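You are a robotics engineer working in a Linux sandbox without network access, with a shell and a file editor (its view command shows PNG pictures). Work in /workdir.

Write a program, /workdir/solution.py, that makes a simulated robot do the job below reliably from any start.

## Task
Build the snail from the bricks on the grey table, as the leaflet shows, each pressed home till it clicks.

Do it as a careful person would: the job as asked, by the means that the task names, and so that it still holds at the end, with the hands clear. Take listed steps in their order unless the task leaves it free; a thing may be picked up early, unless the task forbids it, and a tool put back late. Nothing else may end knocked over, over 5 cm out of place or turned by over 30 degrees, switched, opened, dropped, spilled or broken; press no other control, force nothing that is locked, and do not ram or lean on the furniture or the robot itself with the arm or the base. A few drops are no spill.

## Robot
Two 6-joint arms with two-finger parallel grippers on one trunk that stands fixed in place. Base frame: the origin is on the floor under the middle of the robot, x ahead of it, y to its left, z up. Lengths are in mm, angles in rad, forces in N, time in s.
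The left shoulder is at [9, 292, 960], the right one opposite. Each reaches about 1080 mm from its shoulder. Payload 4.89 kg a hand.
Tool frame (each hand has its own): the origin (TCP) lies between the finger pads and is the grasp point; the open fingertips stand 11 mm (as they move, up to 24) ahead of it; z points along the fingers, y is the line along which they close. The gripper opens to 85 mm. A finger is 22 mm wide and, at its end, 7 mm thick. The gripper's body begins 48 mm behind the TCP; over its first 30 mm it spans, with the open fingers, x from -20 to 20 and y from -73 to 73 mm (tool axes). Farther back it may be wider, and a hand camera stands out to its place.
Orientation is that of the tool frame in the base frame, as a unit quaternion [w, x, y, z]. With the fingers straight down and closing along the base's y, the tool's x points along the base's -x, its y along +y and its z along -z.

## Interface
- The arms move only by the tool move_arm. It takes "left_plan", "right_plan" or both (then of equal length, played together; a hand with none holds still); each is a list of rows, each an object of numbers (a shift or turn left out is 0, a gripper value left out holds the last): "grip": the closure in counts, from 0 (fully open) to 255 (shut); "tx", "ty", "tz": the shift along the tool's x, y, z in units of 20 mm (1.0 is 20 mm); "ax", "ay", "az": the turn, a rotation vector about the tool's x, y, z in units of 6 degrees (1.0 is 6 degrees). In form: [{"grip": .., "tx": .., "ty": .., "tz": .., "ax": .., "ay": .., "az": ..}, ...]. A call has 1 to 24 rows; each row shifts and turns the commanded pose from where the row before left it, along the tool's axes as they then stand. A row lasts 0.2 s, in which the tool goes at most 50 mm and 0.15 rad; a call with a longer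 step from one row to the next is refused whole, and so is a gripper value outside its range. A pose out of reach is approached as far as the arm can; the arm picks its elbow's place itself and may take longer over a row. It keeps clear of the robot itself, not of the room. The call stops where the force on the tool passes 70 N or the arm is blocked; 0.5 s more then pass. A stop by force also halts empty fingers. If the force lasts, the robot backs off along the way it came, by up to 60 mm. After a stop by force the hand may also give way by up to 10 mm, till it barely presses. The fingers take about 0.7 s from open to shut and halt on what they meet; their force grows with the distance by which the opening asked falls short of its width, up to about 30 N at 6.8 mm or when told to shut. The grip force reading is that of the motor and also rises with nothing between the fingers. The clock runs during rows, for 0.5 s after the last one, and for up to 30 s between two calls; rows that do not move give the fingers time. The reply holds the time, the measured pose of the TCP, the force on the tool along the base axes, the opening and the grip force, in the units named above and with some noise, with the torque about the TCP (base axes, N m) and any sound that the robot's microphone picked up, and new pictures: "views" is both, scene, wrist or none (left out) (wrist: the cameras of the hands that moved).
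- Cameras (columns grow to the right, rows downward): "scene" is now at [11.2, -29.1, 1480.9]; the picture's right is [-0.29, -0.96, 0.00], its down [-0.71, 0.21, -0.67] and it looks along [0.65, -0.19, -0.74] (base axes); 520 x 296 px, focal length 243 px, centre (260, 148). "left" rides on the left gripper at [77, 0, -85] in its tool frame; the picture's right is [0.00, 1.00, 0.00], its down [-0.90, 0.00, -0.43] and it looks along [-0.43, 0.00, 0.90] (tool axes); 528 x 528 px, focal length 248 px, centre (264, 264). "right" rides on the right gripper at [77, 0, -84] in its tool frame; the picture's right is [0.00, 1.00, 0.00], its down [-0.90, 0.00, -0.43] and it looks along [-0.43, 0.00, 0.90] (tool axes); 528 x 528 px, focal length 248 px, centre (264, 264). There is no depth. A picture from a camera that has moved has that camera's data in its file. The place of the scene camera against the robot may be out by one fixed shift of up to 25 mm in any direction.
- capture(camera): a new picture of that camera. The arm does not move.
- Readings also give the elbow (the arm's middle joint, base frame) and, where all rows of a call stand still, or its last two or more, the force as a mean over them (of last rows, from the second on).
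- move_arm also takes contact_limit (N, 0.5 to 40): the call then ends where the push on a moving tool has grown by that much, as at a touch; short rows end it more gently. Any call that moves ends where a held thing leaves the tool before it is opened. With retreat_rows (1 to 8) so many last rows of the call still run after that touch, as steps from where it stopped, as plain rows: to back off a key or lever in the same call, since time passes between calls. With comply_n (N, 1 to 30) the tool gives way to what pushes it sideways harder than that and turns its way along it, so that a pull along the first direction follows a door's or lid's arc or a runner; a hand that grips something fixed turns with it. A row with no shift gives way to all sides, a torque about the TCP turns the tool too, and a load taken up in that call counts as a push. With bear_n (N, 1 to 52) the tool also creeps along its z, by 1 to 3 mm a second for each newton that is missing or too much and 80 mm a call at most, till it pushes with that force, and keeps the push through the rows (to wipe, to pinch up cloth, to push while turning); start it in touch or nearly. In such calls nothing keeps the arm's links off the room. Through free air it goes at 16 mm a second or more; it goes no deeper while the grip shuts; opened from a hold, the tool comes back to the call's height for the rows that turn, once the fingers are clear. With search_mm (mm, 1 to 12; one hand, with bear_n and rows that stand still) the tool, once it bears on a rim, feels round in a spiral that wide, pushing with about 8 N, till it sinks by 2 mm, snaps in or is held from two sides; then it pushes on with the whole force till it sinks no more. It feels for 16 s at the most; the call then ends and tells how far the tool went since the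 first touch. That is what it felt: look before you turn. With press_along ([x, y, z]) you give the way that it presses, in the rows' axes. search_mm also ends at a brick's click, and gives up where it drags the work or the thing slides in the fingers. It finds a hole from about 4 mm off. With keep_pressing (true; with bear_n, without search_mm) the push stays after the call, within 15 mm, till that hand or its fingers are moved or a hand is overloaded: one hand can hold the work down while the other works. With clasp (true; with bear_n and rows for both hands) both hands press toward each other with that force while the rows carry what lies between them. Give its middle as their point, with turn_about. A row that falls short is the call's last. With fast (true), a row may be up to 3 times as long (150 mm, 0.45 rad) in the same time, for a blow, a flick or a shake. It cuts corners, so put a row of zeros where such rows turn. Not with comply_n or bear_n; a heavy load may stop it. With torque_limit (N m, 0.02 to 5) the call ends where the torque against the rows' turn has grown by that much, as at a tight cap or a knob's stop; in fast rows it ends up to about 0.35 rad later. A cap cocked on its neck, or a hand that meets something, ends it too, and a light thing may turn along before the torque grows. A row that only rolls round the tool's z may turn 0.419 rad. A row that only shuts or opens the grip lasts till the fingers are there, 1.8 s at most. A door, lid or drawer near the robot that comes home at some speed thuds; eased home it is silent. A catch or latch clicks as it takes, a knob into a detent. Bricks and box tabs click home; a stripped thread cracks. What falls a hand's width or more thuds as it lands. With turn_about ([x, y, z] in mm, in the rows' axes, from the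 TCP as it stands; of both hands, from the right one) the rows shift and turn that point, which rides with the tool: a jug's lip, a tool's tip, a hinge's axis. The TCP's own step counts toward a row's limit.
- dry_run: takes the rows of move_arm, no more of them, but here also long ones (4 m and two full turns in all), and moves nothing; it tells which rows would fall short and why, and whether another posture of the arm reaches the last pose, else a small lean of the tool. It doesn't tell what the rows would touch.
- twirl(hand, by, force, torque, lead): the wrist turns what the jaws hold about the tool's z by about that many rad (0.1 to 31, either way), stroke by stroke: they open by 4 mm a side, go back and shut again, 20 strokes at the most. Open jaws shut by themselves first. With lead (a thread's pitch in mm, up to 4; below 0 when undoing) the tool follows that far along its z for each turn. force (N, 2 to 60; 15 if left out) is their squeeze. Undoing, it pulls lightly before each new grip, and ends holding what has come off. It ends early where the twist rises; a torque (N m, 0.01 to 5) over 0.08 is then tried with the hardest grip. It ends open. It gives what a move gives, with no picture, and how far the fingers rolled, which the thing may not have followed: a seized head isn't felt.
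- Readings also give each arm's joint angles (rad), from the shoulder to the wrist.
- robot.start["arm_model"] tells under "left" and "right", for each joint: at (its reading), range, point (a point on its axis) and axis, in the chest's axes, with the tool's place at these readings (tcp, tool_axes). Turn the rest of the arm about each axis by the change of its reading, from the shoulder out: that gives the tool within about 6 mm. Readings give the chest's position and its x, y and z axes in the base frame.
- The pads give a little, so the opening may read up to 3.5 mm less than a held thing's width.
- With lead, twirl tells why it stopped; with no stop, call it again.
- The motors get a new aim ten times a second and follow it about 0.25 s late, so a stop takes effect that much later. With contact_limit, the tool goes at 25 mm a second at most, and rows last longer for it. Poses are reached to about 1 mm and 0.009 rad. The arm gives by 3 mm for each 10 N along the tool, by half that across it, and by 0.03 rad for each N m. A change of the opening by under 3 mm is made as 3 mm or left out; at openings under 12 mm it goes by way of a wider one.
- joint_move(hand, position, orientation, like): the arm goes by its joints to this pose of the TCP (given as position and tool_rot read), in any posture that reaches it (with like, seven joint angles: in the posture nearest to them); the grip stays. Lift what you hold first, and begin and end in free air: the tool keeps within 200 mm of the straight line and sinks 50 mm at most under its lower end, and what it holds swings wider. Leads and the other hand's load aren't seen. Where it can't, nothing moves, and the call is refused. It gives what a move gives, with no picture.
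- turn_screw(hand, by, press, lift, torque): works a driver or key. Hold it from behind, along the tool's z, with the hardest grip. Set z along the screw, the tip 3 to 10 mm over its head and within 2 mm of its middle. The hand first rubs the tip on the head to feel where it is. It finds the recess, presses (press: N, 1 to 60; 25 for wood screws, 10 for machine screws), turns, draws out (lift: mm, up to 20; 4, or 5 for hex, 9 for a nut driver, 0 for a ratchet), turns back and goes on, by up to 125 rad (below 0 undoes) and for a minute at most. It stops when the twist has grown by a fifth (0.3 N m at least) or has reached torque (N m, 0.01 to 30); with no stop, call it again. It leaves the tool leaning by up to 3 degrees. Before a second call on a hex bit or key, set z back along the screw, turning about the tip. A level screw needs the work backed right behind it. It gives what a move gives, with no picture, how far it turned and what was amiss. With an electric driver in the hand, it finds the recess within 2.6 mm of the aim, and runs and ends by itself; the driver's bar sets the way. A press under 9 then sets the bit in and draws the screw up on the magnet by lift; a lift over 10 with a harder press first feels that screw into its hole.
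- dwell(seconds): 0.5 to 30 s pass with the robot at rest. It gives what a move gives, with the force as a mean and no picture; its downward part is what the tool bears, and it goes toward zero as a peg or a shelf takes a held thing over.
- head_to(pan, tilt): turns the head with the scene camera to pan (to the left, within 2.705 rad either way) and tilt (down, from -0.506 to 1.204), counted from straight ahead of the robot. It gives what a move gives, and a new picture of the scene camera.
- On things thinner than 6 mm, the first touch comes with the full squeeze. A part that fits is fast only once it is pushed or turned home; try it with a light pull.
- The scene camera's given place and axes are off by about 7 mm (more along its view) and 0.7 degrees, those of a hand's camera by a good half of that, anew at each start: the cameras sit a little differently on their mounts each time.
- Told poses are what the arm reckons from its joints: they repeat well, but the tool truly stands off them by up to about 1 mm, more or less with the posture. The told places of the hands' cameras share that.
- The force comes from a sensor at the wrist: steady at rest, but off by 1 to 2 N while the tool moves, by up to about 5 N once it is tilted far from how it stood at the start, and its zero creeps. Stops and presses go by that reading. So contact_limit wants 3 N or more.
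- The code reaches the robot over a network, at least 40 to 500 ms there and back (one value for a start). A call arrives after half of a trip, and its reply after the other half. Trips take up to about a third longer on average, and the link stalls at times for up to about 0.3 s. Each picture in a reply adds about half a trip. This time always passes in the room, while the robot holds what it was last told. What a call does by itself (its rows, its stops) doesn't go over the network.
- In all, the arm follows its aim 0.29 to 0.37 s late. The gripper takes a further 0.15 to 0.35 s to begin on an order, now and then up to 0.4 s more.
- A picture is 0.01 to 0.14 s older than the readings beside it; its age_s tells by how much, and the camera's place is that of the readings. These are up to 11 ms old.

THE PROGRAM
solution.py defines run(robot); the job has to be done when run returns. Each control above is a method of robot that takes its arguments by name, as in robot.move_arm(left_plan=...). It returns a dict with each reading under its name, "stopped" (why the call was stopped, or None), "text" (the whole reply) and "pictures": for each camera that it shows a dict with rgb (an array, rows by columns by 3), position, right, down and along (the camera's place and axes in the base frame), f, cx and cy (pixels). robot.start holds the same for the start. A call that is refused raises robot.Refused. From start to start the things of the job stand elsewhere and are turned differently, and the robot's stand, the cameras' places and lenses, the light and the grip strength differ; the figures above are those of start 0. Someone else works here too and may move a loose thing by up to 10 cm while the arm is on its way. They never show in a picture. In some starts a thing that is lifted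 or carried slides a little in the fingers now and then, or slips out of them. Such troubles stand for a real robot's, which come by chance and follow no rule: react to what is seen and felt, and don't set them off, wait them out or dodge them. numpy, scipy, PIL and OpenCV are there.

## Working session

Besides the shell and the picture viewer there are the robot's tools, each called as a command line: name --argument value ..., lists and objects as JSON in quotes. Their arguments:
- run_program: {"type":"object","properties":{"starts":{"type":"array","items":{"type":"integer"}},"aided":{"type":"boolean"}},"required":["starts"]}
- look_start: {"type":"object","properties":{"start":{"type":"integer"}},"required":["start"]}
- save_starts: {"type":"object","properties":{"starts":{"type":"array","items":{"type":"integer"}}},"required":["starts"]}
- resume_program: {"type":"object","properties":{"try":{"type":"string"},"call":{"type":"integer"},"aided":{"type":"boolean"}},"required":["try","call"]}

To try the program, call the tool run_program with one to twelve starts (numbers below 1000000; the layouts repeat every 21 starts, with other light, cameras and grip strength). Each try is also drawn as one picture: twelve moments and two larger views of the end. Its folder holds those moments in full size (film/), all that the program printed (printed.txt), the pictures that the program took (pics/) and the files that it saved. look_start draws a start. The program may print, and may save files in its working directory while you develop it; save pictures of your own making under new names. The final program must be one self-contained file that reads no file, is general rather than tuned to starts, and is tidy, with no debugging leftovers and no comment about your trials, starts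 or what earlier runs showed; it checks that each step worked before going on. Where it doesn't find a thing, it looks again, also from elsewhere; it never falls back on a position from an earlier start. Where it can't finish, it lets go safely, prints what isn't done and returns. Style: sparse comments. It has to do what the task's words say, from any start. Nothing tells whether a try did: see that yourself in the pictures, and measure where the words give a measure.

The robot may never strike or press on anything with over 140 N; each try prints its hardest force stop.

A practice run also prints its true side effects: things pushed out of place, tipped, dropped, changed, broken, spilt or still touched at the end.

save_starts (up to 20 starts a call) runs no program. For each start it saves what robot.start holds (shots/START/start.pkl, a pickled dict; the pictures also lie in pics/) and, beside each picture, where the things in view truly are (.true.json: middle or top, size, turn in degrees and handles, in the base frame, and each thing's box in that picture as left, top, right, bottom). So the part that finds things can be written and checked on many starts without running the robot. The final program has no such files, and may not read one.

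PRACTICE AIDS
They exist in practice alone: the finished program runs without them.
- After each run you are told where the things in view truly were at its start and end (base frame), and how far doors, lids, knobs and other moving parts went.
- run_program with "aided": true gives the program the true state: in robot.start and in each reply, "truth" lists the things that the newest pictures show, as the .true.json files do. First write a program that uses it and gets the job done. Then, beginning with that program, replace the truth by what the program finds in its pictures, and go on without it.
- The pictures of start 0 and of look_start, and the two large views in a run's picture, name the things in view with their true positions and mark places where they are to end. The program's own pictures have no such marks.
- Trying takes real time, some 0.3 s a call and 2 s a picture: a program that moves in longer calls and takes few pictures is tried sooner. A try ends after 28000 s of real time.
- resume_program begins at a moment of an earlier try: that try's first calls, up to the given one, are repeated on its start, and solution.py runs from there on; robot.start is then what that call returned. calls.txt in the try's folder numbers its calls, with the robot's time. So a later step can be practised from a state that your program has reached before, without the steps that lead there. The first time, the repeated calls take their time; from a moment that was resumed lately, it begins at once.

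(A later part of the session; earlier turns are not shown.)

```bash
cd /workdir && ls . src dev runs | head -100 && wc -l src/*.py && cat src/a_core.py src/b_vision.py
```

```text
.:
dev
mk.sh
pics
runs
shots
solution.py
src
start0

dev:
bias.py
bias2.py
cal0.py
dump.py
e1.py
e2.py
e3.py
e4.py
e5.py
e6.py
ed.py
fv.py
lib0.py
mont.py
q.py
replay.py
sol_010.py
t1.py
t2.py
t3.py
t4.py
t5.py
truth.py
wrap.py

runs:
002_start1
003_start2
004_start0
005_start2
006_start4
007_start4
008_start4
009_start4
010_start4
011_start0
011_start1
011_start12
011_start15
011_start2
012_start10
012_start11
012_start12
012_start13
012_start14
012_start15
012_start2
012_start3
012_start5
012_start7
012_start8
012_start9

src:
a_core.py
b_vision.py
c_arm.py
d_table.py
e_hand.py
f_build.py
  189 src/a_core.py
  274 src/b_vision.py
   96 src/c_arm.py
  178 src/d_table.py
  245 src/e_hand.py
  396 src/f_build.py
 1378 total
"""Builds the leaflet's snail with one arm and its hand camera. Lengths in mm, angles in rad."""
import functools
import itertools

import cv2
import numpy as np
from scipy.optimize import least_squares
from scipy.spatial import ConvexHull
from scipy.spatial.distance import cdist
from scipy.spatial.transform import Rotation

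PITCH, HIGH, STUD, THICK = 16.0, 19.2, 4.2, 6.4
RING_IN, RING_OUT = 3.0, 4.7
UP = np.array([0.0, 0.0, 1.0])

# The leaflet's bricks in order: colour, kind, middle along the plate, layer, turn, where along the brick to press.
SNAIL = [("yellow", "2x4", -16, 0, 0, 0), ("yellow", "slope", -64, 0, np.pi, -8), ("yellow", "2x3", 40, 0, 0, 0),
         ("blue", "2x4", -16, 1, 0, 0), ("yellow", "2x2", 48, 1, 0, 0),
         ("red", "2x2", -32, 2, 0, 0), ("pink", "2x2", 0, 2, 0, 0),
         ("yellow", "2x3", 56, 2, 0, -8),
         ("blue", "slope", -32, 3, np.pi, -8), ("blue", "slope", 0, 3, 0, -8),
         ("white", "round", 48, 3, 0, 0)]
HUES = {"pink": (-50, -10), "red": (-10, 16), "yellow": (16, 62), "green": (95, 180), "blue": (198, 250)}
COLOURS = ["white", *HUES]


class Mishap(Exception):
    """A step went wrong; the work goes on from a fresh look."""


class GiveUp(Exception):
    pass


# ---------------------------------------------------------------- geometry

def norm(v):
    return np.linalg.norm(v, axis=-1)


def unit(v):
    return v / np.maximum(norm(v), 1e-9)[..., None]


def wrap(angle, period=2 * np.pi):
    return (angle + period / 2) % period - period / 2


def heading(angle):
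    return np.array([np.cos(angle), np.sin(angle), 0.0])


def turn(vector):
    return cv2.Rodrigues(np.array(vector, float))[0]


def rotvec(matrix):
    return Rotation.from_matrix(matrix).as_rotvec()


def frame(origin=(0, 0, 0), axes=None):
    T = np.eye(4)
    T[:3, 3] = origin
    if axes is not None:
        T[:3, :3] = axes
    return T


def flat(x, y, z, yaw):
    return frame((x, y, z), turn((0, 0, yaw)))


def nudge(step):
    return frame(step[:3], turn(step[3:]))


def inv(T):
    return frame(-T[:3, :3].T @ T[:3, 3], T[:3, :3].T)


def apply(T, points):
    return np.asarray(points) @ T[:3, :3].T + T[:3, 3]


def yaw_of(T):
    return np.arctan2(T[1, 0], T[0, 0])


def box(xs, ys, zs):
    return np.array(list(itertools.product(xs, ys, zs)), float)


def planes_of(corners):
    return np.unique(ConvexHull(corners).equations.round(6), axis=0)


def outside(planes, points):
    """How far points lie outside a convex body, at least."""
    return (points @ planes[:, :-1].T + planes[:, -1]).max(-1)


class Shape:
    """A convex body with studs on top; the origin is the middle of its underside."""

    def __init__(self, corners, studs, symmetry):
        self.corners, self.studs, self.symmetry = corners, studs, symmetry
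        self.size = np.ptp(corners, axis=0)
        hull = ConvexHull(corners)
        self.planes = planes_of(corners)
        self.outline = np.vstack([corners, (studs[:, None] + box((-3.5, 3.5), (-3.5, 3.5), [0])).reshape(-1, 3)])
        self.outline = self.outline[ConvexHull(self.outline).vertices]
        self.middle = UP * studs[0, 2] / 2
        self.bounds = planes_of(np.vstack([corners, corners + UP * STUD * (corners[:, 2:] == self.size[2])]))
        normals, samples = hull.equations[:, :3], []
        for i, k in itertools.product(range(len(normals)), range(3)):
            j = hull.neighbors[i, k]
            if j > i and normals[i] @ normals[j] < 0.999:
                a, b = corners[np.delete(hull.simplices[i], k)]
                count = int(np.clip(norm(b - a) / 3, 1, 24))
                for s in (np.arange(count) + 0.5) / count:
                    samples.append([a + (b - a) * (0.04 + 0.92 * s), unit(b - a), normals[i], normals[j]])
        self.edge, self.tangent, self.face_a, self.face_b = np.array(samples).transpose(1, 0, 2)
        self.sharp = (self.face_a * self.face_b).sum(1) < 0.9

    def hides(self, eye, points):
        """Which points lie behind the body or a stud, all given in the shape's own frame."""
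        rays = points - eye
        out = self.planes[:, :3] @ eye + self.planes[:, 3] + 0.3
        rate = rays @ self.planes[:, :3].T
        t = -out / np.where(abs(rate) < 1e-9, 1e-9, rate)
        hidden = np.where(rate < 0, t, 0).max(1) < np.where(rate >= 0, t, 1).min(1).clip(max=1)
        for level in self.studs[0, 2] - np.array([0.3, STUD / 2]):
            t = (level - eye[2]) / np.where(abs(rays[:, 2]) < 1e-9, 1e-9, rays[:, 2])
            crossing = eye[:2] + t[:, None] * rays[:, :2]
            near = norm(crossing[:, None] - self.studs[:, :2]).min(1) < RING_OUT + 0.5
            hidden |= near & (t > 0) & (t < 1)
        return hidden


def make_shapes():
    def grid(nx, ny, height):
        return box((np.arange(nx) - (nx - 1) / 2) * PITCH, (np.arange(ny) - (ny - 1) / 2) * PITCH, [height + STUD])

    def block(nx, ny, height):
        x, y = nx * PITCH / 2 - 0.4, ny * PITCH / 2 - 0.4
        return Shape(box((-x, x), (-y, y), (0, height)), grid(nx, ny, height), np.pi / (2 if nx == ny else 1))

    r = PITCH - 0.4
    profile = [(-r, 0), (r, 0), (r, 6.8), (0, HIGH), (-r, HIGH)]
    slope = np.array([(x, y, z) for x, z in profile for y in (-r, r)])
    drum = np.array([heading(a) * (r + 0.2) + UP * z for a in np.arange(24) * np.pi / 12 for z in (0, HIGH)])
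    return {"2x2": block(2, 2, HIGH), "2x3": block(3, 2, HIGH), "2x4": block(4, 2, HIGH),
            "slope": Shape(slope, grid(2, 2, HIGH)[:2], 2 * np.pi),
            "round": Shape(drum, grid(2, 2, HIGH), np.pi / 2), "plate": block(10, 6, THICK)}


SHAPES = make_shapes()


def fingertip(gap):
    """How far the fingertips stand ahead of the TCP."""
    return float(np.interp(gap, (0, 18, 33, 48, 65, 85), (24.0, 24.2, 23.3, 21.3, 17.5, 11.0)))


def finger_parts(gap):
    """Convex parts of the gripper in the tool frame."""
    g, tip = gap / 2, fingertip(gap)
    parts = [box((-37, 37), (-32, 32), (-100, -68)), box((-20, 20), (-20, 20), (-70, -48))]
    for s in (-1, 1):
        knuckle = box((-14, 14), (s * (g + 5), s * (g + 27)), (tip - 52, tip - 35))
        parts.append(box((-11, 11), (s * g, s * (g + 7.5)), (tip - 38, tip)))
        parts.append(np.vstack([box((-8, 8), [s * (g + 8)], [tip - 8]),
                                box((-8, 8), (s * g, s * (g + 15)), [tip - 38])]))
        parts.append(np.vstack([box((-20, 20), (s * (g + 1), s * (g + 14)), (tip - 50, tip - 38)),
                                box((-20, 20), (s * 6, s * 20), [-70])]))
        parts.append(np.vstack([knuckle, box((-14, 14), (s * 50, s * (62 + gap / 8)), [tip - 92])]))
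    return parts


@functools.cache
def hand_points(gap):
    """Points all over the gripper and its camera."""
    parts = finger_parts(gap) + [box((30, 92), (-15, 15), (-110, -72)), box((-57, -30), (-25, 25), (-135, -68))]
    parts.append(np.array([heading(a) * 42 + UP * z for a in np.arange(8) * np.pi / 4 for z in (-70, -240)]))
    points = [np.linspace(a, b, int(norm(b - a) / 14) + 2) for part in parts
              for a, b in itertools.combinations(part, 2)]
    points = np.vstack(points)
    cell = np.where(points[:, 2:] > -20, 3, 12)
    return points[np.unique(np.c_[points // cell, cell], axis=0, return_index=True)[1]]
# ---------------------------------------------------------------- pictures

def told_camera(picture):
    u, _, vt = np.linalg.svd(np.array([picture[k] for k in ("right", "down", "along")], float).T)
    return frame(picture["position"], u @ vt)


class View:
    """A picture with its camera's pose and a mask of what the gripper leaves free."""

    def __init__(self, picture, mount=np.eye(4), tool=None, gap=85.0):
        self.rgb = np.asarray(picture["rgb"], np.float32)
        self.f, self.centre = float(picture["f"]), np.array([picture["cx"], picture["cy"]]) - 0.5
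        self.told, self.tool = told_camera(picture), tool
        self.remount(mount)
        self.bright = np.log(cv2.GaussianBlur(self.rgb.max(2), (0, 0), 0.6) + 12)
        red, green, blue = cv2.split(cv2.GaussianBlur(self.rgb, (0, 0), 0.6))
        self.tones = cv2.merge([red - green, green - blue, (red + green + blue) / 4])
        self.free = np.ones(self.rgb.shape[:2], np.uint8)
        if tool is not None:
            for part in finger_parts(gap):
                self.paint(self.free, apply(tool, part), 0)
            self.free = cv2.erode(self.free, np.ones((5, 5), np.uint8))
        grey = np.median(self.rgb[self.free > 0], axis=0) + 1
        hue, self.saturation, value = cv2.split(cv2.cvtColor(cv2.merge([red, green, blue]) / grey, cv2.COLOR_RGB2HSV))
        hue = (hue + 60) % 360 - 60
        self.colour = np.zeros_like(self.free)
        for name, (low, high) in HUES.items():
            vivid = self.saturation * np.minimum(value * 2, 1) > (0.15 if name == "pink" else 0.22)
            self.colour[vivid & (hue > low) & (hue <= high)] = COLOURS.index(name)

    def remount(self, mount):
        self.pose = self.told @ mount
        self.eye = self.pose[:3, 3]

    def project(self, points):
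        local = (points - self.eye) @ self.pose[:3, :3]
        return self.centre + self.f * local[..., :2] / np.maximum(local[..., 2:], 1.0)

    def rays(self, pixels):
        xy = (np.asarray(pixels, float) - self.centre) / self.f
        return xy @ self.pose[:3, :2].T + self.pose[:3, 2]

    def on_level(self, pixels, z):
        rays = self.rays(pixels)
        return self.eye + rays * (z - self.eye[2]) / np.minimum(rays[..., 2:], -1e-3)

    def paint(self, image, points, value, corner=(0, 0)):
        outline = (np.clip(self.project(points) - corner, -1e4, 1e4) * 16).astype(np.int32)
        cv2.fillConvexPoly(image, cv2.convexHull(outline), value, shift=4)

    def shows(self, points, blockers=()):
        seen = sample(self.free, self.project(points), cv2.INTER_NEAREST) > 0
        seen &= (points - self.eye) @ self.pose[:3, 2] > 20
        for shape, T in blockers:
            back = inv(T)
            seen &= ~shape.hides(apply(back, self.eye), apply(back, points))
        return seen


def sample(image, pixels, how=cv2.INTER_LINEAR):
    grid = np.ascontiguousarray(np.clip(pixels, -9, 9e3), np.float32)
    values = cv2.remap(image, grid.reshape(-1, grid.shape[-2], 2), None, how)
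    return values.reshape(grid.shape[:-1] + image.shape[2:])


def summit(before, top, after):
    """Where the parabola through three values peaks, counted from the middle one."""
    return (after - before) / np.maximum(2 * (2 * top - before - after), 1e-6)


class StudMap:
    """How much each place of a plane looks like the bright rim of a hollow stud."""

    def __init__(self, view, plane, half, step=0.25):
        self.step, self.first = step, -np.array(half, float) - 7
        xs, ys = (np.arange(a, -a, step) for a in self.first)
        points = np.stack(np.broadcast_arrays(xs[None], ys[:, None], 0.0), -1)
        pixels = np.clip(view.project(apply(plane, points)), -9, 9e3).astype(np.float32)
        self.image = cv2.remap(view.bright, pixels, None, cv2.INTER_CUBIC, borderMode=cv2.BORDER_REPLICATE)
        reach = np.arange(-round(7 / step), round(7 / step) + 1) * step
        radius = np.hypot(reach[None], reach[:, None])
        bands = [np.exp(-((radius - r) / 0.6) ** 2) for r in (3.85, 2.1, 5.6)]
        kernel = sum(w * band / band.sum() for w, band in zip((1, -0.6, -0.4), bands))
        self.score = cv2.filter2D(self.image, -1, kernel.astype(np.float32))

    def roundness(self, xy):
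        """Contrast between rim and hole that holds for three quarters of the way round."""
        ring = np.array([heading(a)[:2] for a in np.arange(16) * np.pi / 8])
        rim, hole = (sample(self.image, (xy[:, None] + ring * r - self.first) / self.step) for r in (3.85, 2.1))
        return np.quantile(rim - hole, 0.25, axis=1)

    def studs(self):
        rows, columns = np.nonzero((self.score > 0.04) & (self.score == cv2.dilate(self.score, np.ones((13, 13)))))
        xy = self.first + np.c_[columns, rows] * self.step
        return xy[self.roundness(xy) > 0.015] if len(xy) else xy

    def peaks(self, xy, reach):
        """The best place near each point, and whether it is a clear stud."""
        n = int(reach / self.step) + 1
        cells = np.round((xy - self.first) / self.step).astype(int)
        found, clear = xy.copy(), np.zeros(len(xy), bool)
        for k, (i, j) in enumerate(cells):
            patch = self.score[j - n:j + n + 1, i - n:i + n + 1]
            b, a = np.unravel_index(patch.argmax(), patch.shape)
            if 0 < min(a, b) and max(a, b) < 2 * n and patch[b, a] > 0.04:
                fine = summit(*patch[b, a - 1:a + 2]), summit(*patch[b - 1:b + 2, a])
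                found[k] = self.first + (np.array([i + a - n, j + b - n]) + fine) * self.step
                clear[k] = True
        return found, clear & (self.roundness(found) > 0.015)


def find_studs(view, shape, T, blockers, reach):
    """Model point and pixel of each stud that is found, and the number that should be in view."""
    rims = shape.studs[:, None] + box((-4, 4), (-4, 4), [0])
    studs = shape.studs[view.shows(apply(T, rims.reshape(-1, 3)), blockers).reshape(-1, 4).all(1)]
    if not len(studs) or unit(view.eye - T[:3, 3]) @ T[:3, 2] < 0.35:
        return np.zeros((0, 3)), np.zeros((0, 2)), 0
    plane = T @ frame(UP * studs[0, 2])
    xy, clear = StudMap(view, plane, shape.size[:2] / 2).peaks(studs[:, :2], reach)
    return apply(T, studs[clear]), view.project(apply(plane, np.c_[xy, np.zeros(len(xy))]))[clear], len(studs)


def find_edges(view, shape, T, blockers, reach):
    """Model points on visible edges, their normals in the picture, the edge pixels found, and their strength."""
    eye = apply(inv(T), view.eye)
    sight = unit(eye - shape.edge)
    a, b = (shape.face_a * sight).sum(1), (shape.face_b * sight).sum(1)
    use = np.where(shape.sharp, (np.maximum(a, b) > 0.03) & (abs(np.minimum(a, b)) > 0.08), a * b < 0)
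    use[use] = view.shows(apply(T, shape.edge[use]), [(shape, T), *blockers]) if use.any() else []
    points = shape.edge[use]
    if not len(points):
        return points, np.zeros((0, 2)), np.zeros((0, 2)), np.zeros(0, bool)
    pixels = view.project(apply(T, points))
    along = unit(view.project(apply(T, points + shape.tangent[use])) - pixels)
    normals = along[:, ::-1] * (1, -1)
    steps = np.arange(-reach - 0.5, reach + 0.51, 0.25)
    line = pixels[:, None] + steps[:, None] * normals[:, None]
    profile = sum(sample(view.tones, line + s * along[:, None], cv2.INTER_CUBIC) for s in (-1, 0, 1)) / 3
    change = norm(profile[:, 4:] - profile[:, :-4])
    peak = (change[:, 1:-1] >= change[:, 2:]) & (change[:, 1:-1] > change[:, :-2])
    best = (change[:, 1:-1] * peak * np.exp(-(steps[3:-3] / reach) ** 2)).argmax(1)
    rows = np.arange(len(points))
    low, mid, high = (change[rows, best + k] for k in range(3))
    offset = steps[3:-3][best] + 0.25 * summit(low, mid, high)
    return points, normals, pixels + offset[:, None] * normals, peak[rows, best] & (mid > 3.0)


class Fit:
    """A pose fitted to the studs and edges in one view; sigma holds it near its start along and about the axes.

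    The studs of parts, whose poses are given in the shape's frame, count as well."""

    def __init__(self, view, shape, T, sigma, blockers=(), reaches=(3.0, 1.5, 1.0), axes=None, parts=()):
        start, step = T if axes is None else axes, np.zeros(6)
        rest = inv(start) @ T
        scale = view.f / norm(view.eye - T[:3, 3])
        for reach in reaches:
            placed = [(part, T @ pose) for part, pose in parts]
            found = [find_studs(view, *body, [*blockers, *placed[k:]], reach + 0.3)
                     for k, body in enumerate([(shape, T), *placed])]
            studs, centres = apply(inv(T), np.vstack([f[0] for f in found])), np.vstack([f[1] for f in found])
            points, normals, pixels, strong = find_edges(view, shape, T, [*blockers, *placed], max(1.5, reach * scale))

            def misses(x):
                pose = start @ nudge(x) @ rest
                return (view.project(apply(pose, studs)) - centres,
                        ((view.project(apply(pose, points)) - pixels) * normals).sum(1))

            def residuals(x):
                of_studs, of_edges = misses(x)
                return np.r_[of_studs.ravel() / 0.2, of_edges[strong] / (3.0 if len(studs) > 1 else 0.7)]

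            for tolerance in (reach * 3, reach * 1.5, reach * 1.5):
                r = residuals(step)
                J = np.array([residuals(step + d) - r for d in np.eye(6) * 1e-4]).T * 1e4
                w = 1 / (1 + (r / tolerance) ** 2)
                prior = 1 / np.square(sigma)
                step = step - np.linalg.solve((J.T * w) @ J + np.diag(prior), (J.T * w) @ r + prior * step)
            T = start @ nudge(step) @ rest
        of_studs, of_edges = misses(step)
        good = norm(of_studs) < max(0.8, 0.65 * scale)
        self.T, self.studs, self.pixels, self.due = T, studs[good], centres[good], sum(f[2] for f in found)
        self.stud_share = good.sum() / max(self.due, 1)
        self.edge_share = (strong & (abs(of_edges) < max(0.8, 0.8 * scale))).sum() / max(len(points), 1)
        self.dbg, self.ids, self.edge_count = (points, normals, pixels, strong, of_edges, of_studs), self.studs, len(points)  #DEV


def overlap(view, shape, T, colour, mask):
    """Shares of the silhouette that are in view and that have the colour, and the colour's share just outside."""
    points = apply(T, shape.outline)
    depth = (points - view.eye) @ view.pose[:3, 2]
    pixels = view.project(points)
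    if depth.min() < 30 or np.ptp(pixels, axis=0).max() > 600:
        return 0.0, 0.0, 0.0
    band = int(3 * view.f / depth.mean()) + 2
    low, high = pixels.min(0).astype(int) - band - 2, pixels.max(0).astype(int) + band + 2
    grid = np.stack(np.meshgrid(np.arange(low[0], high[0]), np.arange(low[1], high[1])), -1)
    free, match = sample(mask, grid, cv2.INTER_NEAREST) > 0, sample(view.colour, grid, cv2.INTER_NEAREST) == colour
    body = np.zeros(free.shape, np.uint8)
    view.paint(body, points, 1, low)
    distance = cv2.distanceTransform(1 - body, cv2.DIST_L2, 3)
    inner, rim = cv2.erode(body, np.ones((3, 3))) > 0, (distance > 1.5) & (distance <= band)
    fill, spill = ((match & free & part).sum() / max((free & part).sum(), 1) for part in (inner, rim))
    return min(free[inner].mean(), free[rim].mean()), fill, spill * (colour > 0)


def match_views(a, b, r=4):
    """Pixel pairs of the same corners in two views that differ by a step sideways."""
    corners = cv2.goodFeaturesToTrack(a.rgb.mean(2), 900, 0.002, 4, mask=a.free)
    limits, pairs = np.array(a.free.shape[::-1]), []
    for x, y in corners.reshape(-1, 2).astype(int):
        ends = b.project(a.eye + np.outer((180, 1000), unit(a.rays((x, y)))))
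        low, high = (np.clip(p, 0, limits).astype(int) for p in (ends.min(0) - r - 2, ends.max(0) + r + 4))
        if min(x, y, *(limits - 1 - (x, y))) < r or (high - low).min() < 2 * r + 3:
            continue
        score = cv2.matchTemplate(b.rgb[low[1]:high[1], low[0]:high[0]], a.rgb[y - r:y + r + 1, x - r:x + r + 1],
                                  cv2.TM_CCOEFF_NORMED)
        row, k = np.unravel_index(score.argmax(), score.shape)
        rival = np.where(abs(np.arange(score.shape[1]) - k) > 3, score, 0).max()
        if 0 < k < score.shape[1] - 1 and score[row, k] > max(0.8, rival + 0.08):
            pairs.append([(x, y), low + r + (k + summit(*score[row, k - 1:k + 2]), row)])
    return np.reshape(pairs, (-1, 2, 2)).transpose(1, 0, 2)


def triangulate(a, b, pixels_a, pixels_b):
    u, v = unit(a.rays(pixels_a)), unit(b.rays(pixels_b))
    normal = np.cross(u, v)
    distance = (np.cross(b.eye - a.eye, v) * normal).sum(1) / np.maximum((normal ** 2).sum(1), 1e-9)
    return a.eye + u * distance[:, None], (distance > 120) & (distance < 900)


class Leaflet:
    """The leaning A3 sheet, fitted to points on it, and the wall behind its stand."""

    WIDTH, HEIGHT, DEPTH = 420, 297, 126

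    def __init__(self, points, level):
        weights = np.ones(len(points))
        for _ in range(5):
            middle = np.average(points, axis=0, weights=weights)
            normal = np.linalg.svd((points - middle) * weights[:, None], full_matrices=False)[2][2]
            weights = 1 / (1 + ((points - middle) @ normal / 3) ** 2)
        normal = normal * np.sign(normal[2])
        along = unit(np.cross(UP, normal))
        rise = np.cross(normal, along)
        left, right = np.quantile((points[points[:, 2] > level + 25] - middle) @ along, (0.01, 0.99))
        origin = middle + along * (left + right) / 2 - rise * (middle[2] - level) / rise[2]
        self.face = frame(origin, np.c_[along, rise, normal])
        self.foot = flat(*origin, np.arctan2(along[1], along[0]))
        self.printed, half = (right - left) / 2, max(self.WIDTH - (right - left) / 2, self.WIDTH / 2)
        sheet = apply(self.face, box((-half, half), (0, self.HEIGHT), [0]))
        self.planes = planes_of(np.vstack([sheet, apply(self.foot, box((-half, half), [self.DEPTH], (0, self.HEIGHT)))]))
        self.wall = np.r_[-self.foot[:3, 1], self.foot[:3, 1] @ origin + self.DEPTH][None]

    @staticmethod
    def pick(points):
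        """Which points lie on the best plane that leans back a little."""
        best, random = np.zeros(len(points), bool), np.random.default_rng(0)
        for _ in range(1500 if len(points) > 3 else 0):
            a, b, c = points[random.choice(len(points), 3, replace=False)]
            normal = unit(np.cross(b - a, c - a))
            if 0.1 < abs(normal[2]) < 0.5:
                near = (abs((points - a) @ normal) < 5) & (norm(points - a) < 480)
                best = near if near.sum() > best.sum() else best
        return best

    def mask(self, view):
        rows, columns = view.free.shape
        rays = view.rays(np.stack(np.meshgrid(np.arange(columns), np.arange(rows)), -1)) @ self.face[:3, :3]
        eye = apply(inv(self.face), view.eye)
        t = -eye[2] / np.where(abs(rays[..., 2]) < 1e-9, 1e-9, rays[..., 2])
        x, y = eye[0] + t * rays[..., 0], eye[1] + t * rays[..., 1]
        view.free[(t > 0) & (abs(x) < self.printed + 25) & (y > 5) & (y < self.HEIGHT)] = 0
```

```bash
cd /workdir && cat src/c_arm.py src/d_table.py
```

```text
# ---------------------------------------------------------------- the arm

FINGERS_DOWN = np.diag([-1.0, 1.0, -1.0])


def tool_pose(position, yaw, pitch=0.0, roll=0.0):
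    """Fingers down with the camera looking toward yaw; pitch swings the fingertips that way."""
    return frame(position, turn((0, 0, yaw)) @ turn((0, -pitch, 0)) @ turn((roll, 0, 0)) @ FINGERS_DOWN)


def raised(T, height):
    return frame(UP * height) @ T


class Arm:
    """One arm: its kinematics, and moves to poses in the base frame."""

    def __init__(self, robot, hand):
        self.robot, self.hand = robot, hand
        self.read(robot.start)
        self.aim = self.pose
        model = robot.start["arm_model"][hand]
        point, axis = np.array(model["point"]), unit(np.array(model["axis"]))
        self.base = point[0] + robot.start["chest position"]
        self.upper, self.fore = (norm(np.cross(point[j] - point[i], axis[1])) for i, j in ((1, 3), (3, 4)))
        self.offset, self.elbow_offset, self.fore_offset = ((point[i] - point[0]) @ axis[1] for i in (5, 3, 4))
        self.link = abs((point[6] - point[5]) @ axis[5])
        self.length = abs((model["tcp"] - point[5]) @ axis[6])
        self.spin_range = min(np.abs(model["range"][6]))

    def read(self, reply):
        self.reply = reply
        w, x, y, z = reply[self.hand + "_tool_rot"]
        self.pose = frame(reply[self.hand + "_position"], Rotation.from_quat([x, y, z, w]).as_matrix())
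        self.gap = reply[self.hand + "_finger_gap"]
        self.force = np.array(reply.get(self.hand + "_mean force", reply[self.hand + "_wrist_force"]))

    def posture(self, T):
        """Wrist, forearm and elbow points, the reach to spare and the last joint's angle."""
        centre = T[:3, 3] - T[:3, 2] * self.length
        out = centre - self.base
        angle = np.arctan2(out[1], out[0]) - np.arcsin(np.clip(self.offset / norm(out[:2]), -1, 1))
        ahead, left = heading(angle), heading(angle + np.pi / 2)
        link = unit(np.cross(T[:3, 2], left))
        joint = centre - link * self.link
        r, z = (joint - self.base) @ ahead, joint[2] - self.base[2]
        span = np.hypot(r, z)
        bend = np.arccos(np.clip((span ** 2 + self.upper ** 2 - self.fore ** 2) / (2 * span * self.upper), -1, 1))
        lift = np.arctan2(z, r) + bend
        elbow = self.base + self.upper * (ahead * np.cos(lift) + UP * np.sin(lift)) + left * self.fore_offset
        spin = np.arctan2(link @ T[:3, 1], -link @ T[:3, 0])
        chain = np.array([centre, joint, joint + left * (self.fore_offset - self.offset), elbow])
        return chain, min(self.upper + self.fore - span, span - 230), spin

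    def between(self, A, B, step=45.0, angle=0.14):
        """Poses along the straight line from A to B, turning the way that the last joint allows."""
        spin = self.posture(A)[2], self.posture(B)[2]
        swing = unit(np.cross(A[:3, 2], B[:3, 2])) * np.arccos(np.clip(A[:3, 2] @ B[:3, 2], -1, 1))
        roll = rotvec((turn(swing) @ A[:3, :3]).T @ B[:3, :3])[2]
        roll = spin[1] - spin[0] + wrap(roll - spin[1] + spin[0])
        count = int(max(norm(B[:3, 3] - A[:3, 3]) / step, np.hypot(norm(swing), roll) / angle)) + 1
        return [frame(A[:3, 3] + (B[:3, 3] - A[:3, 3]) * s, turn(swing * s) @ A[:3, :3] @ turn(UP * roll * s))
                for s in np.arange(1, count + 1) / count]

    def call(self, rows, **options):
        self.read(self.robot.move_arm(**{self.hand + "_plan": rows}, **options))
        return self.reply["stopped"]

    def follow(self, poses, gap=None, look=False, **options):
        """Plays the poses as rows; returns why it was stopped, if it was."""
        rows, before = [], self.aim
        for T in poses:
            step = inv(before) @ T
            values = np.r_[step[:3, 3] / 20, np.degrees(rotvec(step[:3, :3])) / 6]
            rows.append(dict(zip(("tx", "ty", "tz", "ax", "ay", "az"), map(float, values))))
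            before = T
        if gap is not None:
            rows[0]["grip"] = int(np.clip(round((85 - gap) * 3), 0, 255))
        if look:
            rows.append({"tx": 0.0})
        stopped = None
        while rows and not stopped:
            views = {"views": "wrist"} if look and len(rows) <= 24 else {}
            stopped = self.call(rows[:24], **views, **options)
            rows = rows[24:]
        drift = inv(before) @ self.pose
        self.aim = before @ nudge(np.r_[drift[:3, 3], rotvec(drift[:3, :3])] * (1 if stopped else 0.6 * look))
        return stopped

    def go(self, T, step=45.0, **options):
        return self.follow(self.between(self.aim, T, step), **options)

    def grip(self, gap, look=False):
        return self.follow([self.aim], gap=gap, look=look)




# ---------------------------------------------------------------- what is where

class Brick:
    def __init__(self, colour, kind, pose):
        self.colour, self.kind, self.shape, self.pose = colour, kind, SHAPES[kind], pose
        self.seen = None

    @property
    def middle(self):
        return apply(self.pose, self.shape.middle)

    @property
    def upright(self):
        return self.pose[2, 2] > 0.995


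class Table:
    """The things on the table, kept up to date from the pictures."""

    def __init__(self):
        self.level = self.leaflet = self.plate = None
        self.built, self.loose, self.ground = [], [], []
        self.plate_seen, self.spill, self.lost_at = False, 0.12, None

    def structure(self):
        return [(part.shape, self.plate @ part.pose) for part in self.built]

    def missing(self):
        wanted = [step[:2] for step in SNAIL[len(self.built):]]
        for brick in self.loose:
            if (brick.colour, brick.kind) in wanted:
                wanted.remove((brick.colour, brick.kind))
        return wanted

    def footprint(self, view):
        """A level frame in the middle of what the view shows well."""
        ahead = view.pose[:3, 2] / max(-view.pose[2, 2], 0.5) * (view.eye[2] - self.level)
        return frame([*(view.eye + ahead * 0.6)[:2], self.level])

    def guess_plate(self, view):
        """The pose whose outline takes in the most green and the least grey."""
        plane, cells = self.footprint(view), np.arange(-360, 361, 3.0)
        points = apply(plane, box(cells, cells, [THICK + 1])).reshape(len(cells), len(cells), 3)
        worth = np.choose(view.colour, [-1.0 if c == "white" else float(c == "green") for c in COLOURS]) * view.free
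        worth = sample(worth.astype(np.float32), view.project(points)) * 9
        worth[(points - view.eye) @ view.pose[:3, 2] < 30] = 0
        half = SHAPES["plate"].size[:2] / 2

        def within(T, places):
            return np.clip((half - abs(apply(inv(T), places)[..., :2])).min(-1) / 3 + 0.5, 0, 1)

        known = -np.inf if self.plate is None else (worth * within(self.plate, points)).sum()
        best, pose = max(known + 700, 2500), self.plate
        if worth.clip(min=0).sum() > best:
            patch = box(cells[88:-88], cells[88:-88], [0]).reshape(65, 65, 3)
            for yaw in np.arange(0, np.pi, 0.06):
                score = cv2.filter2D(worth, -1, within(flat(0, 0, 0, yaw), patch), borderType=cv2.BORDER_CONSTANT)
                if score.max() > best:
                    best, place = score.max(), points[np.unravel_index(score.argmax(), score.shape)]
                    before = 0 if self.plate is None else yaw_of(self.plate)
                    pose = flat(*place[:2], self.level, before + wrap(yaw - before, np.pi))
        return pose

    def fit_plate(self, view, blockers=(), height=0.4):
        T = self.guess_plate(view)
        if T is None:
            return None
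        reaches = (3, 1.5, 1) if T is self.plate and height < 1 else (6, 4, 2, 1)
        fit = Fit(view, SHAPES["plate"], frame([*T[:2, 3], self.level], T[:3, :3]), (5, 5, height, 1e-5, 1e-5, 0.1),
                  blockers, reaches, parts=[(part.shape, part.pose) for part in self.built])
        enough = 14 if T is not self.plate else 2 if fit.edge_share > 0.6 else 6
        return fit if fit.stud_share > 0.7 and len(fit.studs) >= enough else None

    def judge(self, view, mask, brick):
        """Fits the brick to the view; returns how much of it is in view and how well it agrees."""
        colour = COLOURS.index(brick.colour)
        seen, fill, _ = overlap(view, brick.shape, brick.pose, colour, mask)
        if seen < 0.5 or fill < 0.4:
            return brick.pose, seen, 0.0
        start = flat(*brick.pose[:3, 3], 0)
        fit = Fit(view, brick.shape, brick.pose, (5, 5, 1e-3, 1e-5, 1e-5, 0.15), axes=start)
        seen, fill, spill = overlap(view, brick.shape, fit.T, colour, mask)
        studs = fit.stud_share if fit.due else fit.edge_share
        return fit.T, seen, (2 * studs + fit.edge_share + fill) / 4 - spill / 2

    def stud_guesses(self, view, mask, wanted):
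        """Upright bricks that pairs of studs hint at."""
        plane = self.footprint(view) @ frame(UP * (HIGH + STUD))
        xy = StudMap(view, plane, (240, 240), 0.5).studs()
        studs = apply(plane, np.c_[xy, np.zeros(len(xy))])
        if len(studs) < 2:
            return
        studs = studs[(sample(mask, view.project(studs), cv2.INTER_NEAREST) > 0) & view.shows(studs)]
        for i, j in np.argwhere(abs(cdist(studs, studs) - PITCH) < 1.3):
            across = studs[j] - studs[i]
            between = studs[i] + across * [[0.25], [0.5], [0.75]]
            colours = sample(view.colour, view.project(between), cv2.INTER_NEAREST)
            pair = flat(*between[1, :2], self.level, np.arctan2(-across[0], across[1]))
            for colour, kind in wanted:
                if COLOURS.index(colour) == colours.max():
                    T = pair @ frame([-SHAPES[kind].studs[0, 0], 0, 0])
                    if (cdist(apply(T, SHAPES[kind].studs), studs).min(1) < 2.5).mean() > 0.7:
                        yield Brick(colour, kind, T)

    def accept(self, view, mask, guesses):
        """Takes the best of the guesses in, as far as they stand the test and keep out of each other."""
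        ranked = []
        for brick in guesses:
            seen, fill, spill = overlap(view, brick.shape, brick.pose, COLOURS.index(brick.colour), mask)
            if seen > 0.85 and fill > 0.6 and spill < self.spill and self.sharp(view, brick.middle):
                ranked.append((fill - spill, brick))
        taken = []
        for _, brick in sorted(ranked, key=lambda entry: -entry[0]):
            if all(norm(brick.middle - other.middle) > 28 for other in taken):
                brick.pose, _, agreement = self.judge(view, mask, brick)
                if agreement > 0.8:
                    brick.seen = view
                    taken.append(brick)
                    self.add(brick)

    def add(self, brick):
        self.loose = [other for other in self.loose if norm(other.middle - brick.middle) > 22]
        twins = [other for other in self.loose if (other.colour, other.kind) == (brick.colour, brick.kind)]
        if twins and (brick.colour, brick.kind) not in self.missing():
            self.loose.remove(min(twins, key=lambda other: norm(other.middle - brick.middle)))
        self.loose.append(brick)
        self.ground.append(brick.middle[:2])

    @staticmethod
    def sharp(view, point):
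        sight = view.eye - point
        return norm(sight) < 340 and unit(sight)[2] > 0.45

    def update(self, view, held=()):
        """Brings the plate and the loose bricks up to date; held lists shapes that are in neither."""
        fit = self.fit_plate(view, [*held, *((brick.shape, brick.pose) for brick in self.loose)])
        self.plate_seen = fit is not None
        if fit:
            self.plate = flat(*fit.T[:3, 3], yaw_of(fit.T))
            self.ground.extend(apply(self.plate, box((-60, 60), (-30, 30), [0]))[:, :2])
        mask = view.free.copy()
        for shape, T in [*held, *self.structure()]:
            view.paint(mask, apply(T, shape.outline), 0)
        rest = mask.copy()
        for brick in list(self.loose):
            if self.sharp(view, brick.middle):
                pose, seen, agreement = self.judge(view, mask, brick)
                brick.seen = view if agreement > 0.75 else None
                if brick.seen:
                    brick.pose = pose
                    view.paint(rest, apply(pose, brick.shape.outline), 0)
                elif seen > 0.85:
                    self.loose.remove(brick)
        wanted = sorted({step[:2] for step in SNAIL[len(self.built):]})
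        self.accept(view, mask, self.stud_guesses(view, rest, wanted))

    def clearance(self, points, radius=0.0, skip=()):
        """How far balls round the points keep from the table top and from everything on and behind it."""
        points = points.reshape(-1, 3)
        least = min(points[:, 2].min() - self.level, outside(self.leaflet.planes, points).min() - 4,
                    outside(self.leaflet.wall, points).min() - 8)
        low = points[points[:, 2] < self.level + 120 + radius]
        things = [(brick.shape, brick.pose) for brick in self.loose if brick not in skip]
        if self.plate is not None:
            things += [(part.shape, self.plate @ part.pose) for part in self.built if part not in skip]
            things.append((SHAPES["plate"], self.plate))
        for shape, T in things:
            near = low[norm(low[:, :2] - T[:2, 3]) < shape.size[0] + 40 + radius]
            if len(near):
                least = min(least, outside(shape.bounds, apply(inv(T), near)).min())
        return least - radius

    def carries(self, xy, slack=0.0):
        """Whether these places lie among those where things were seen to stand."""
        ground = np.array(self.ground)
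        return outside(ConvexHull(ground).equations, xy) < slack
```

```bash
cd /workdir && cat src/e_hand.py
```

```text
# ---------------------------------------------------------------- moving and looking

class Worker:
    """The working arm: it moves round what stands on the table, and looks."""

    def __init__(self, robot, hand):
        self.arm, self.table = Arm(robot, hand), Table()
        self.mount, self.camera = np.eye(4), inv(self.arm.pose) @ told_camera(robot.start["pictures"][hand])
        self.held = self.hold = None

    def slack(self, poses, gap, skip=(), load=None):
        """The least clearance of hand, load and arm over the poses; far below zero if one is out of reach."""
        balls = []
        for T in poses:
            chain, spare, spin = self.arm.posture(T)
            if spare < 3 or abs(spin) > self.arm.spin_range - 0.06:
                return -1e3
            balls.append(np.vstack([chain[0] - 30 * T[:3, 2], *np.linspace(chain[:-1], chain[1:], 4),
                                    np.linspace(chain[2], chain[3], 9)]))
        points = hand_points(round(gap))
        if load is not None:
            points = np.vstack([points, load])
        return min(self.table.clearance(np.array(balls), 45, skip),
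                   self.table.clearance(np.array([apply(T, points) for T in poses]), 0, skip))

    def route(self, goal, gap):
        """Poses of a clear way to the goal, as low and as straight as may be."""
        arm, start = self.arm, self.arm.aim
        load = apply(self.hold, np.vstack([self.held.shape.edge, self.held.shape.outline])) if self.held else None
        ends = self.slack([start], gap, load=load), self.slack([goal], gap, load=load)
        if ends[1] < 0:
            return None
        margin = min(14, min(ends) - 0.5)
        low, high = sorted((start[2, 3], goal[2, 3]))
        ways = itertools.product((high, high + 30, high + 70, high + 130, high + 220), (0, 50, 110, 200))
        for height, back in [(low, 0), *sorted(ways, key=sum)]:
            tops = [raised(T, max(height - T[2, 3], 0)) for T in (start, goal)]
            inner = [frame(unit((arm.base - T[:3, 3]) * (1, 1, 0)) * back) @ T for T in tops]
            for corners in ([start, tops[0], *inner, tops[1], goal], [start, *inner, goal])[:1 + (back > 0)]:
                legs = [arm.between(A, B, 40) for A, B in zip(corners, corners[1:]) if not np.allclose(A, B)]
                poses = [T for leg in legs for T in leg + leg[-1:]][:-1] or [goal]
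                fine = [T for A, B in zip(corners, corners[1:]) for T in arm.between(A, B, 20, 0.15)]
                if self.slack(fine, gap, load=load) >= margin:
                    return poses
        return None

    def move(self, poses, **options):
        stopped = self.arm.follow(poses, **options)
        if self.held and (self.arm.gap < 20 or "left the tool" in (stopped or "")):
            self.lose()
        if stopped and "contact_limit" not in options:
            raise Mishap("the arm was stopped: " + stopped)
        return stopped

    def lose(self):
        brick, self.held = self.held, None
        self.table.lost_at = self.arm.pose[:3, 3]
        raise Mishap(f"the {brick.colour} {brick.kind} left the fingers")

    def shift(self, goal, step=45.0, **options):
        return self.move(self.arm.between(self.arm.aim, goal, step), **options)

    def travel(self, goal, gap=None, look=False):
        poses = self.route(goal, max(gap or 0, self.arm.gap))
        if poses is None:
            raise Mishap("no clear way")
        self.move(poses, gap=gap, look=look)

    def view(self):
        """The picture that came with the last move, or a new one."""
        arm = self.arm
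        pictures = arm.reply.get("pictures") or {}
        if arm.hand not in pictures:
            pictures = arm.robot.capture(camera=arm.hand)["pictures"]
        view = View(pictures[arm.hand], self.mount, arm.pose, arm.gap)
        self.table.leaflet.mask(view)
        return view

    def see(self):
        view = self.view()
        self.table.update(view, [(self.held.shape, self.arm.pose @ self.hold)] if self.held else [])
        return view

    def look_at(self, point, distance=215, yaw=None):
        """Takes the camera to where it shows the point well, if there is such a place."""
        arm = self.arm
        spot = self.camera[:3, 3] + distance * np.array([-0.14, 0, 0.99])
        out = unit((point - arm.base) * (1, 1, 0))
        now, spin = yaw_of(arm.aim @ frame(axes=FINGERS_DOWN)), arm.posture(arm.aim)[2]
        options = []
        for tilt, change in itertools.product((0, 0.25, 0.5, 0.75), np.arange(-6, 6) * np.pi / 6):
            axes = turn(np.cross(out, UP) * tilt) @ tool_pose(0, (now if yaw is None else yaw) + change)[:3, :3]
            T = frame(point - axes @ spot, axes)
            effort = abs(arm.posture(T)[2] - spin) if yaw is None else 2 * abs(change)
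            options.append((5 * tilt + effort, T))
        for _, T in sorted(options, key=lambda option: option[0]):
            poses = self.slack([T], 85) > 15 and self.route(T, 85)
            if poses:
                self.move(poses, gap=None if self.held else 85, look=True)
                return True
        return False

    def scout(self, target):
        """Finds the leaflet and the table's height in pairs of pictures from high up."""
        arm, table = self.arm, self.table
        start, found = arm.pose[:3, 3] + UP * 40, None
        for swing in (0, 0, 0.5, -0.5):
            yaw, views = np.arctan2(*(target - start)[1::-1]) + swing, []
            for side in (-50, 50):
                self.shift(tool_pose(start + heading(yaw + np.pi / 2) * side, yaw, 0.75), look=True)
                views.append(View(arm.reply["pictures"][arm.hand], tool=arm.pose))
            pixels = match_views(*views)
            points, near = triangulate(*views, *pixels)
            points, pixels = points[near], [p[near] for p in pixels]
            sheet = Leaflet.pick(points)
            if sheet.sum() < 25:
                continue
            leaflet = Leaflet(points[sheet], 0)
            front, target = apply(inv(leaflet.face), points)[:, 2], points[sheet].mean(0)
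            coloured = sample(cv2.dilate(views[0].colour, np.ones((3, 3))), pixels[0], cv2.INTER_NEAREST) > 0
            heights = points[coloured & (front > 20) & (front < 300), 2]
            if len(heights) >= 5 and (not found or leaflet.printed > table.leaflet.printed):
                table.level, found = np.median(heights) - 14, views
                table.leaflet = Leaflet(points[sheet], table.level)
                self.sheet_views = views, [p[sheet] for p in pixels]
                if leaflet.printed > 170:
                    break
        if not found:
            raise GiveUp("the leaflet was not found")
        return found

    def spots(self, distance=170):
        """Places all along the table, the nearest to the hand first."""
        grid = apply(self.table.leaflet.foot, box(np.arange(-3, 4) * distance, [-140], [0]))
        grid = list(grid[norm(grid - self.arm.base) < 1200])
        while grid:
            yield grid.pop(int(norm(np.array(grid) - self.arm.pose[:3, 3]).argmin()))

    def first_plate(self, views):
        """Finds the plate while the table's height is known only roughly."""
        table = self.table
        for view in views:
            table.leaflet.mask(view)
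        guesses = [T[:3, 3] for T in (table.guess_plate(view) for view in views) if T is not None]
        for spot in itertools.chain(guesses[:1], self.spots()):
            for _ in range(2):
                if not self.look_at(spot):
                    break
                view = self.view()
                guess, fit = table.guess_plate(view), table.fit_plate(view, height=15)
                if fit and len(fit.studs) > 40:
                    table.plate, table.level = fit.T, fit.T[2, 3]
                    table.update(view)
                    return
                if guess is None:
                    break
                spot = guess[:3, 3]
        raise GiveUp("the plate was not found")

    def find_plate(self):
        table = self.table
        for spot in itertools.chain([table.plate[:3, 3]], self.spots()):
            if self.look_at(spot):
                self.see()
                if table.plate_seen:
                    return
        raise GiveUp("the plate was not found")

    def fingers_on_plate(self, drag=(0, 0, 0)):
        """Sets the shut fingertips on the plate's studs, where they can also go along the drag."""
        arm, table = self.arm, self.table
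        plate, spin, options = table.plate, arm.posture(arm.aim)[2], []
        out = unit((plate[:3, 3] - arm.base) * (1, 1, 0))
        for place, quarter, tilt in itertools.product(box((0, -32, 32, -64, 64), (0, -32, 32), [THICK + STUD]),
                                                      range(4), (0, 0.3, 0.6)):
            axes = turn(np.cross(out, UP) * tilt) @ tool_pose(0, yaw_of(plate) + quarter * np.pi / 2)[:3, :3]
            T = frame(apply(plate, place) - axes[:, 2] * fingertip(0) + UP * 12 * tilt, axes)
            options.append((norm(place[:2]) / 25 + 15 * tilt + abs(arm.posture(T)[2] - spin), T))
        for _, T in sorted(options, key=lambda option: option[0]):
            over, moved = raised(T, 35), frame(drag) @ raised(T, 8)
            if self.slack([over, raised(T, 8)], 0) > 5 and self.slack([moved], 0, [*table.loose, *table.built]) > 5:
                self.travel(over, gap=0, look=True)
                self.see()
                if not table.plate_seen or norm(table.plate[:2, 3] - plate[:2, 3]) > 8:
                    raise Mishap("the plate has moved")
                self.shift(raised(T, 12))
                if self.shift(raised(T, -9), 1.5, contact_limit=4):
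                    return
                self.shift(over)
                raise Mishap("the fingers missed the plate")
        raise GiveUp("the plate is out of reach")

    def feel_level(self):
        self.fingers_on_plate()
        level = apply(self.arm.pose, hand_points(0))[:, 2].min() - STUD - THICK
        self.shift(raised(self.arm.aim, 40))
        return level

    def calibrate(self, level):
        """Works out how the camera sits on the hand from views of the plate."""
        table, seen = self.table, []
        facing = np.arctan2(*(table.plate[:3, 3] - self.arm.base)[1::-1])
        for yaw, offset, distance in ((0, -35, 175), (0, 35, 200), (1.5, 0, 180), (-1.5, 0, 180)):
            if self.look_at(apply(table.plate, [offset, 0, 0]), distance, facing + yaw):
                view = self.view()
                fit = table.fit_plate(view, height=5)
                if fit and len(fit.studs) > 25:
                    seen.append((view, fit))
        if len(seen) < 3:
            return False

        def residuals(x):
            for view, _ in seen:
                view.remount(nudge(x[:6]))
            T = flat(x[6], x[7], level, x[8])
            misses = [view.project(apply(T, fit.studs)) - fit.pixels for view, fit in seen]
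            return np.r_[np.concatenate(misses).ravel() * 0.5, x[:3] / 4, x[3:6] / 0.005]

        result = least_squares(residuals, np.r_[np.zeros(6), table.plate[:2, 3], yaw_of(table.plate)])
        if np.std(residuals(result.x)[:-6]) > 0.25:
            return False
        self.mount, table.level, table.loose = nudge(result.x[:6]), level, []
        table.plate = flat(*result.x[6:8], level, result.x[8])
        views, pixels = self.sheet_views
        for view in views:
            view.remount(self.mount)
        table.leaflet = Leaflet(triangulate(*views, *pixels)[0], level)
        for view, _ in seen:
            table.update(view)
        return True

    def search(self, done, near=None):
        """Looks along the table, and then again from elsewhere, till done() holds."""
        table = self.table
        rounds = [(220, None, 0.12), (190, 1.3, 0.12), (175, -1.3, 0.35)]
        for distance, yaw, table.spill in rounds:
            facing = None if yaw is None else yaw_of(table.leaflet.foot) + np.pi / 2 + yaw
            for spot in itertools.chain([] if near is None else [near], self.spots()):
                if done():
                    return True
                if self.look_at(np.r_[spot[:2], table.level], distance, facing):
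                    self.see()
        return done()
```

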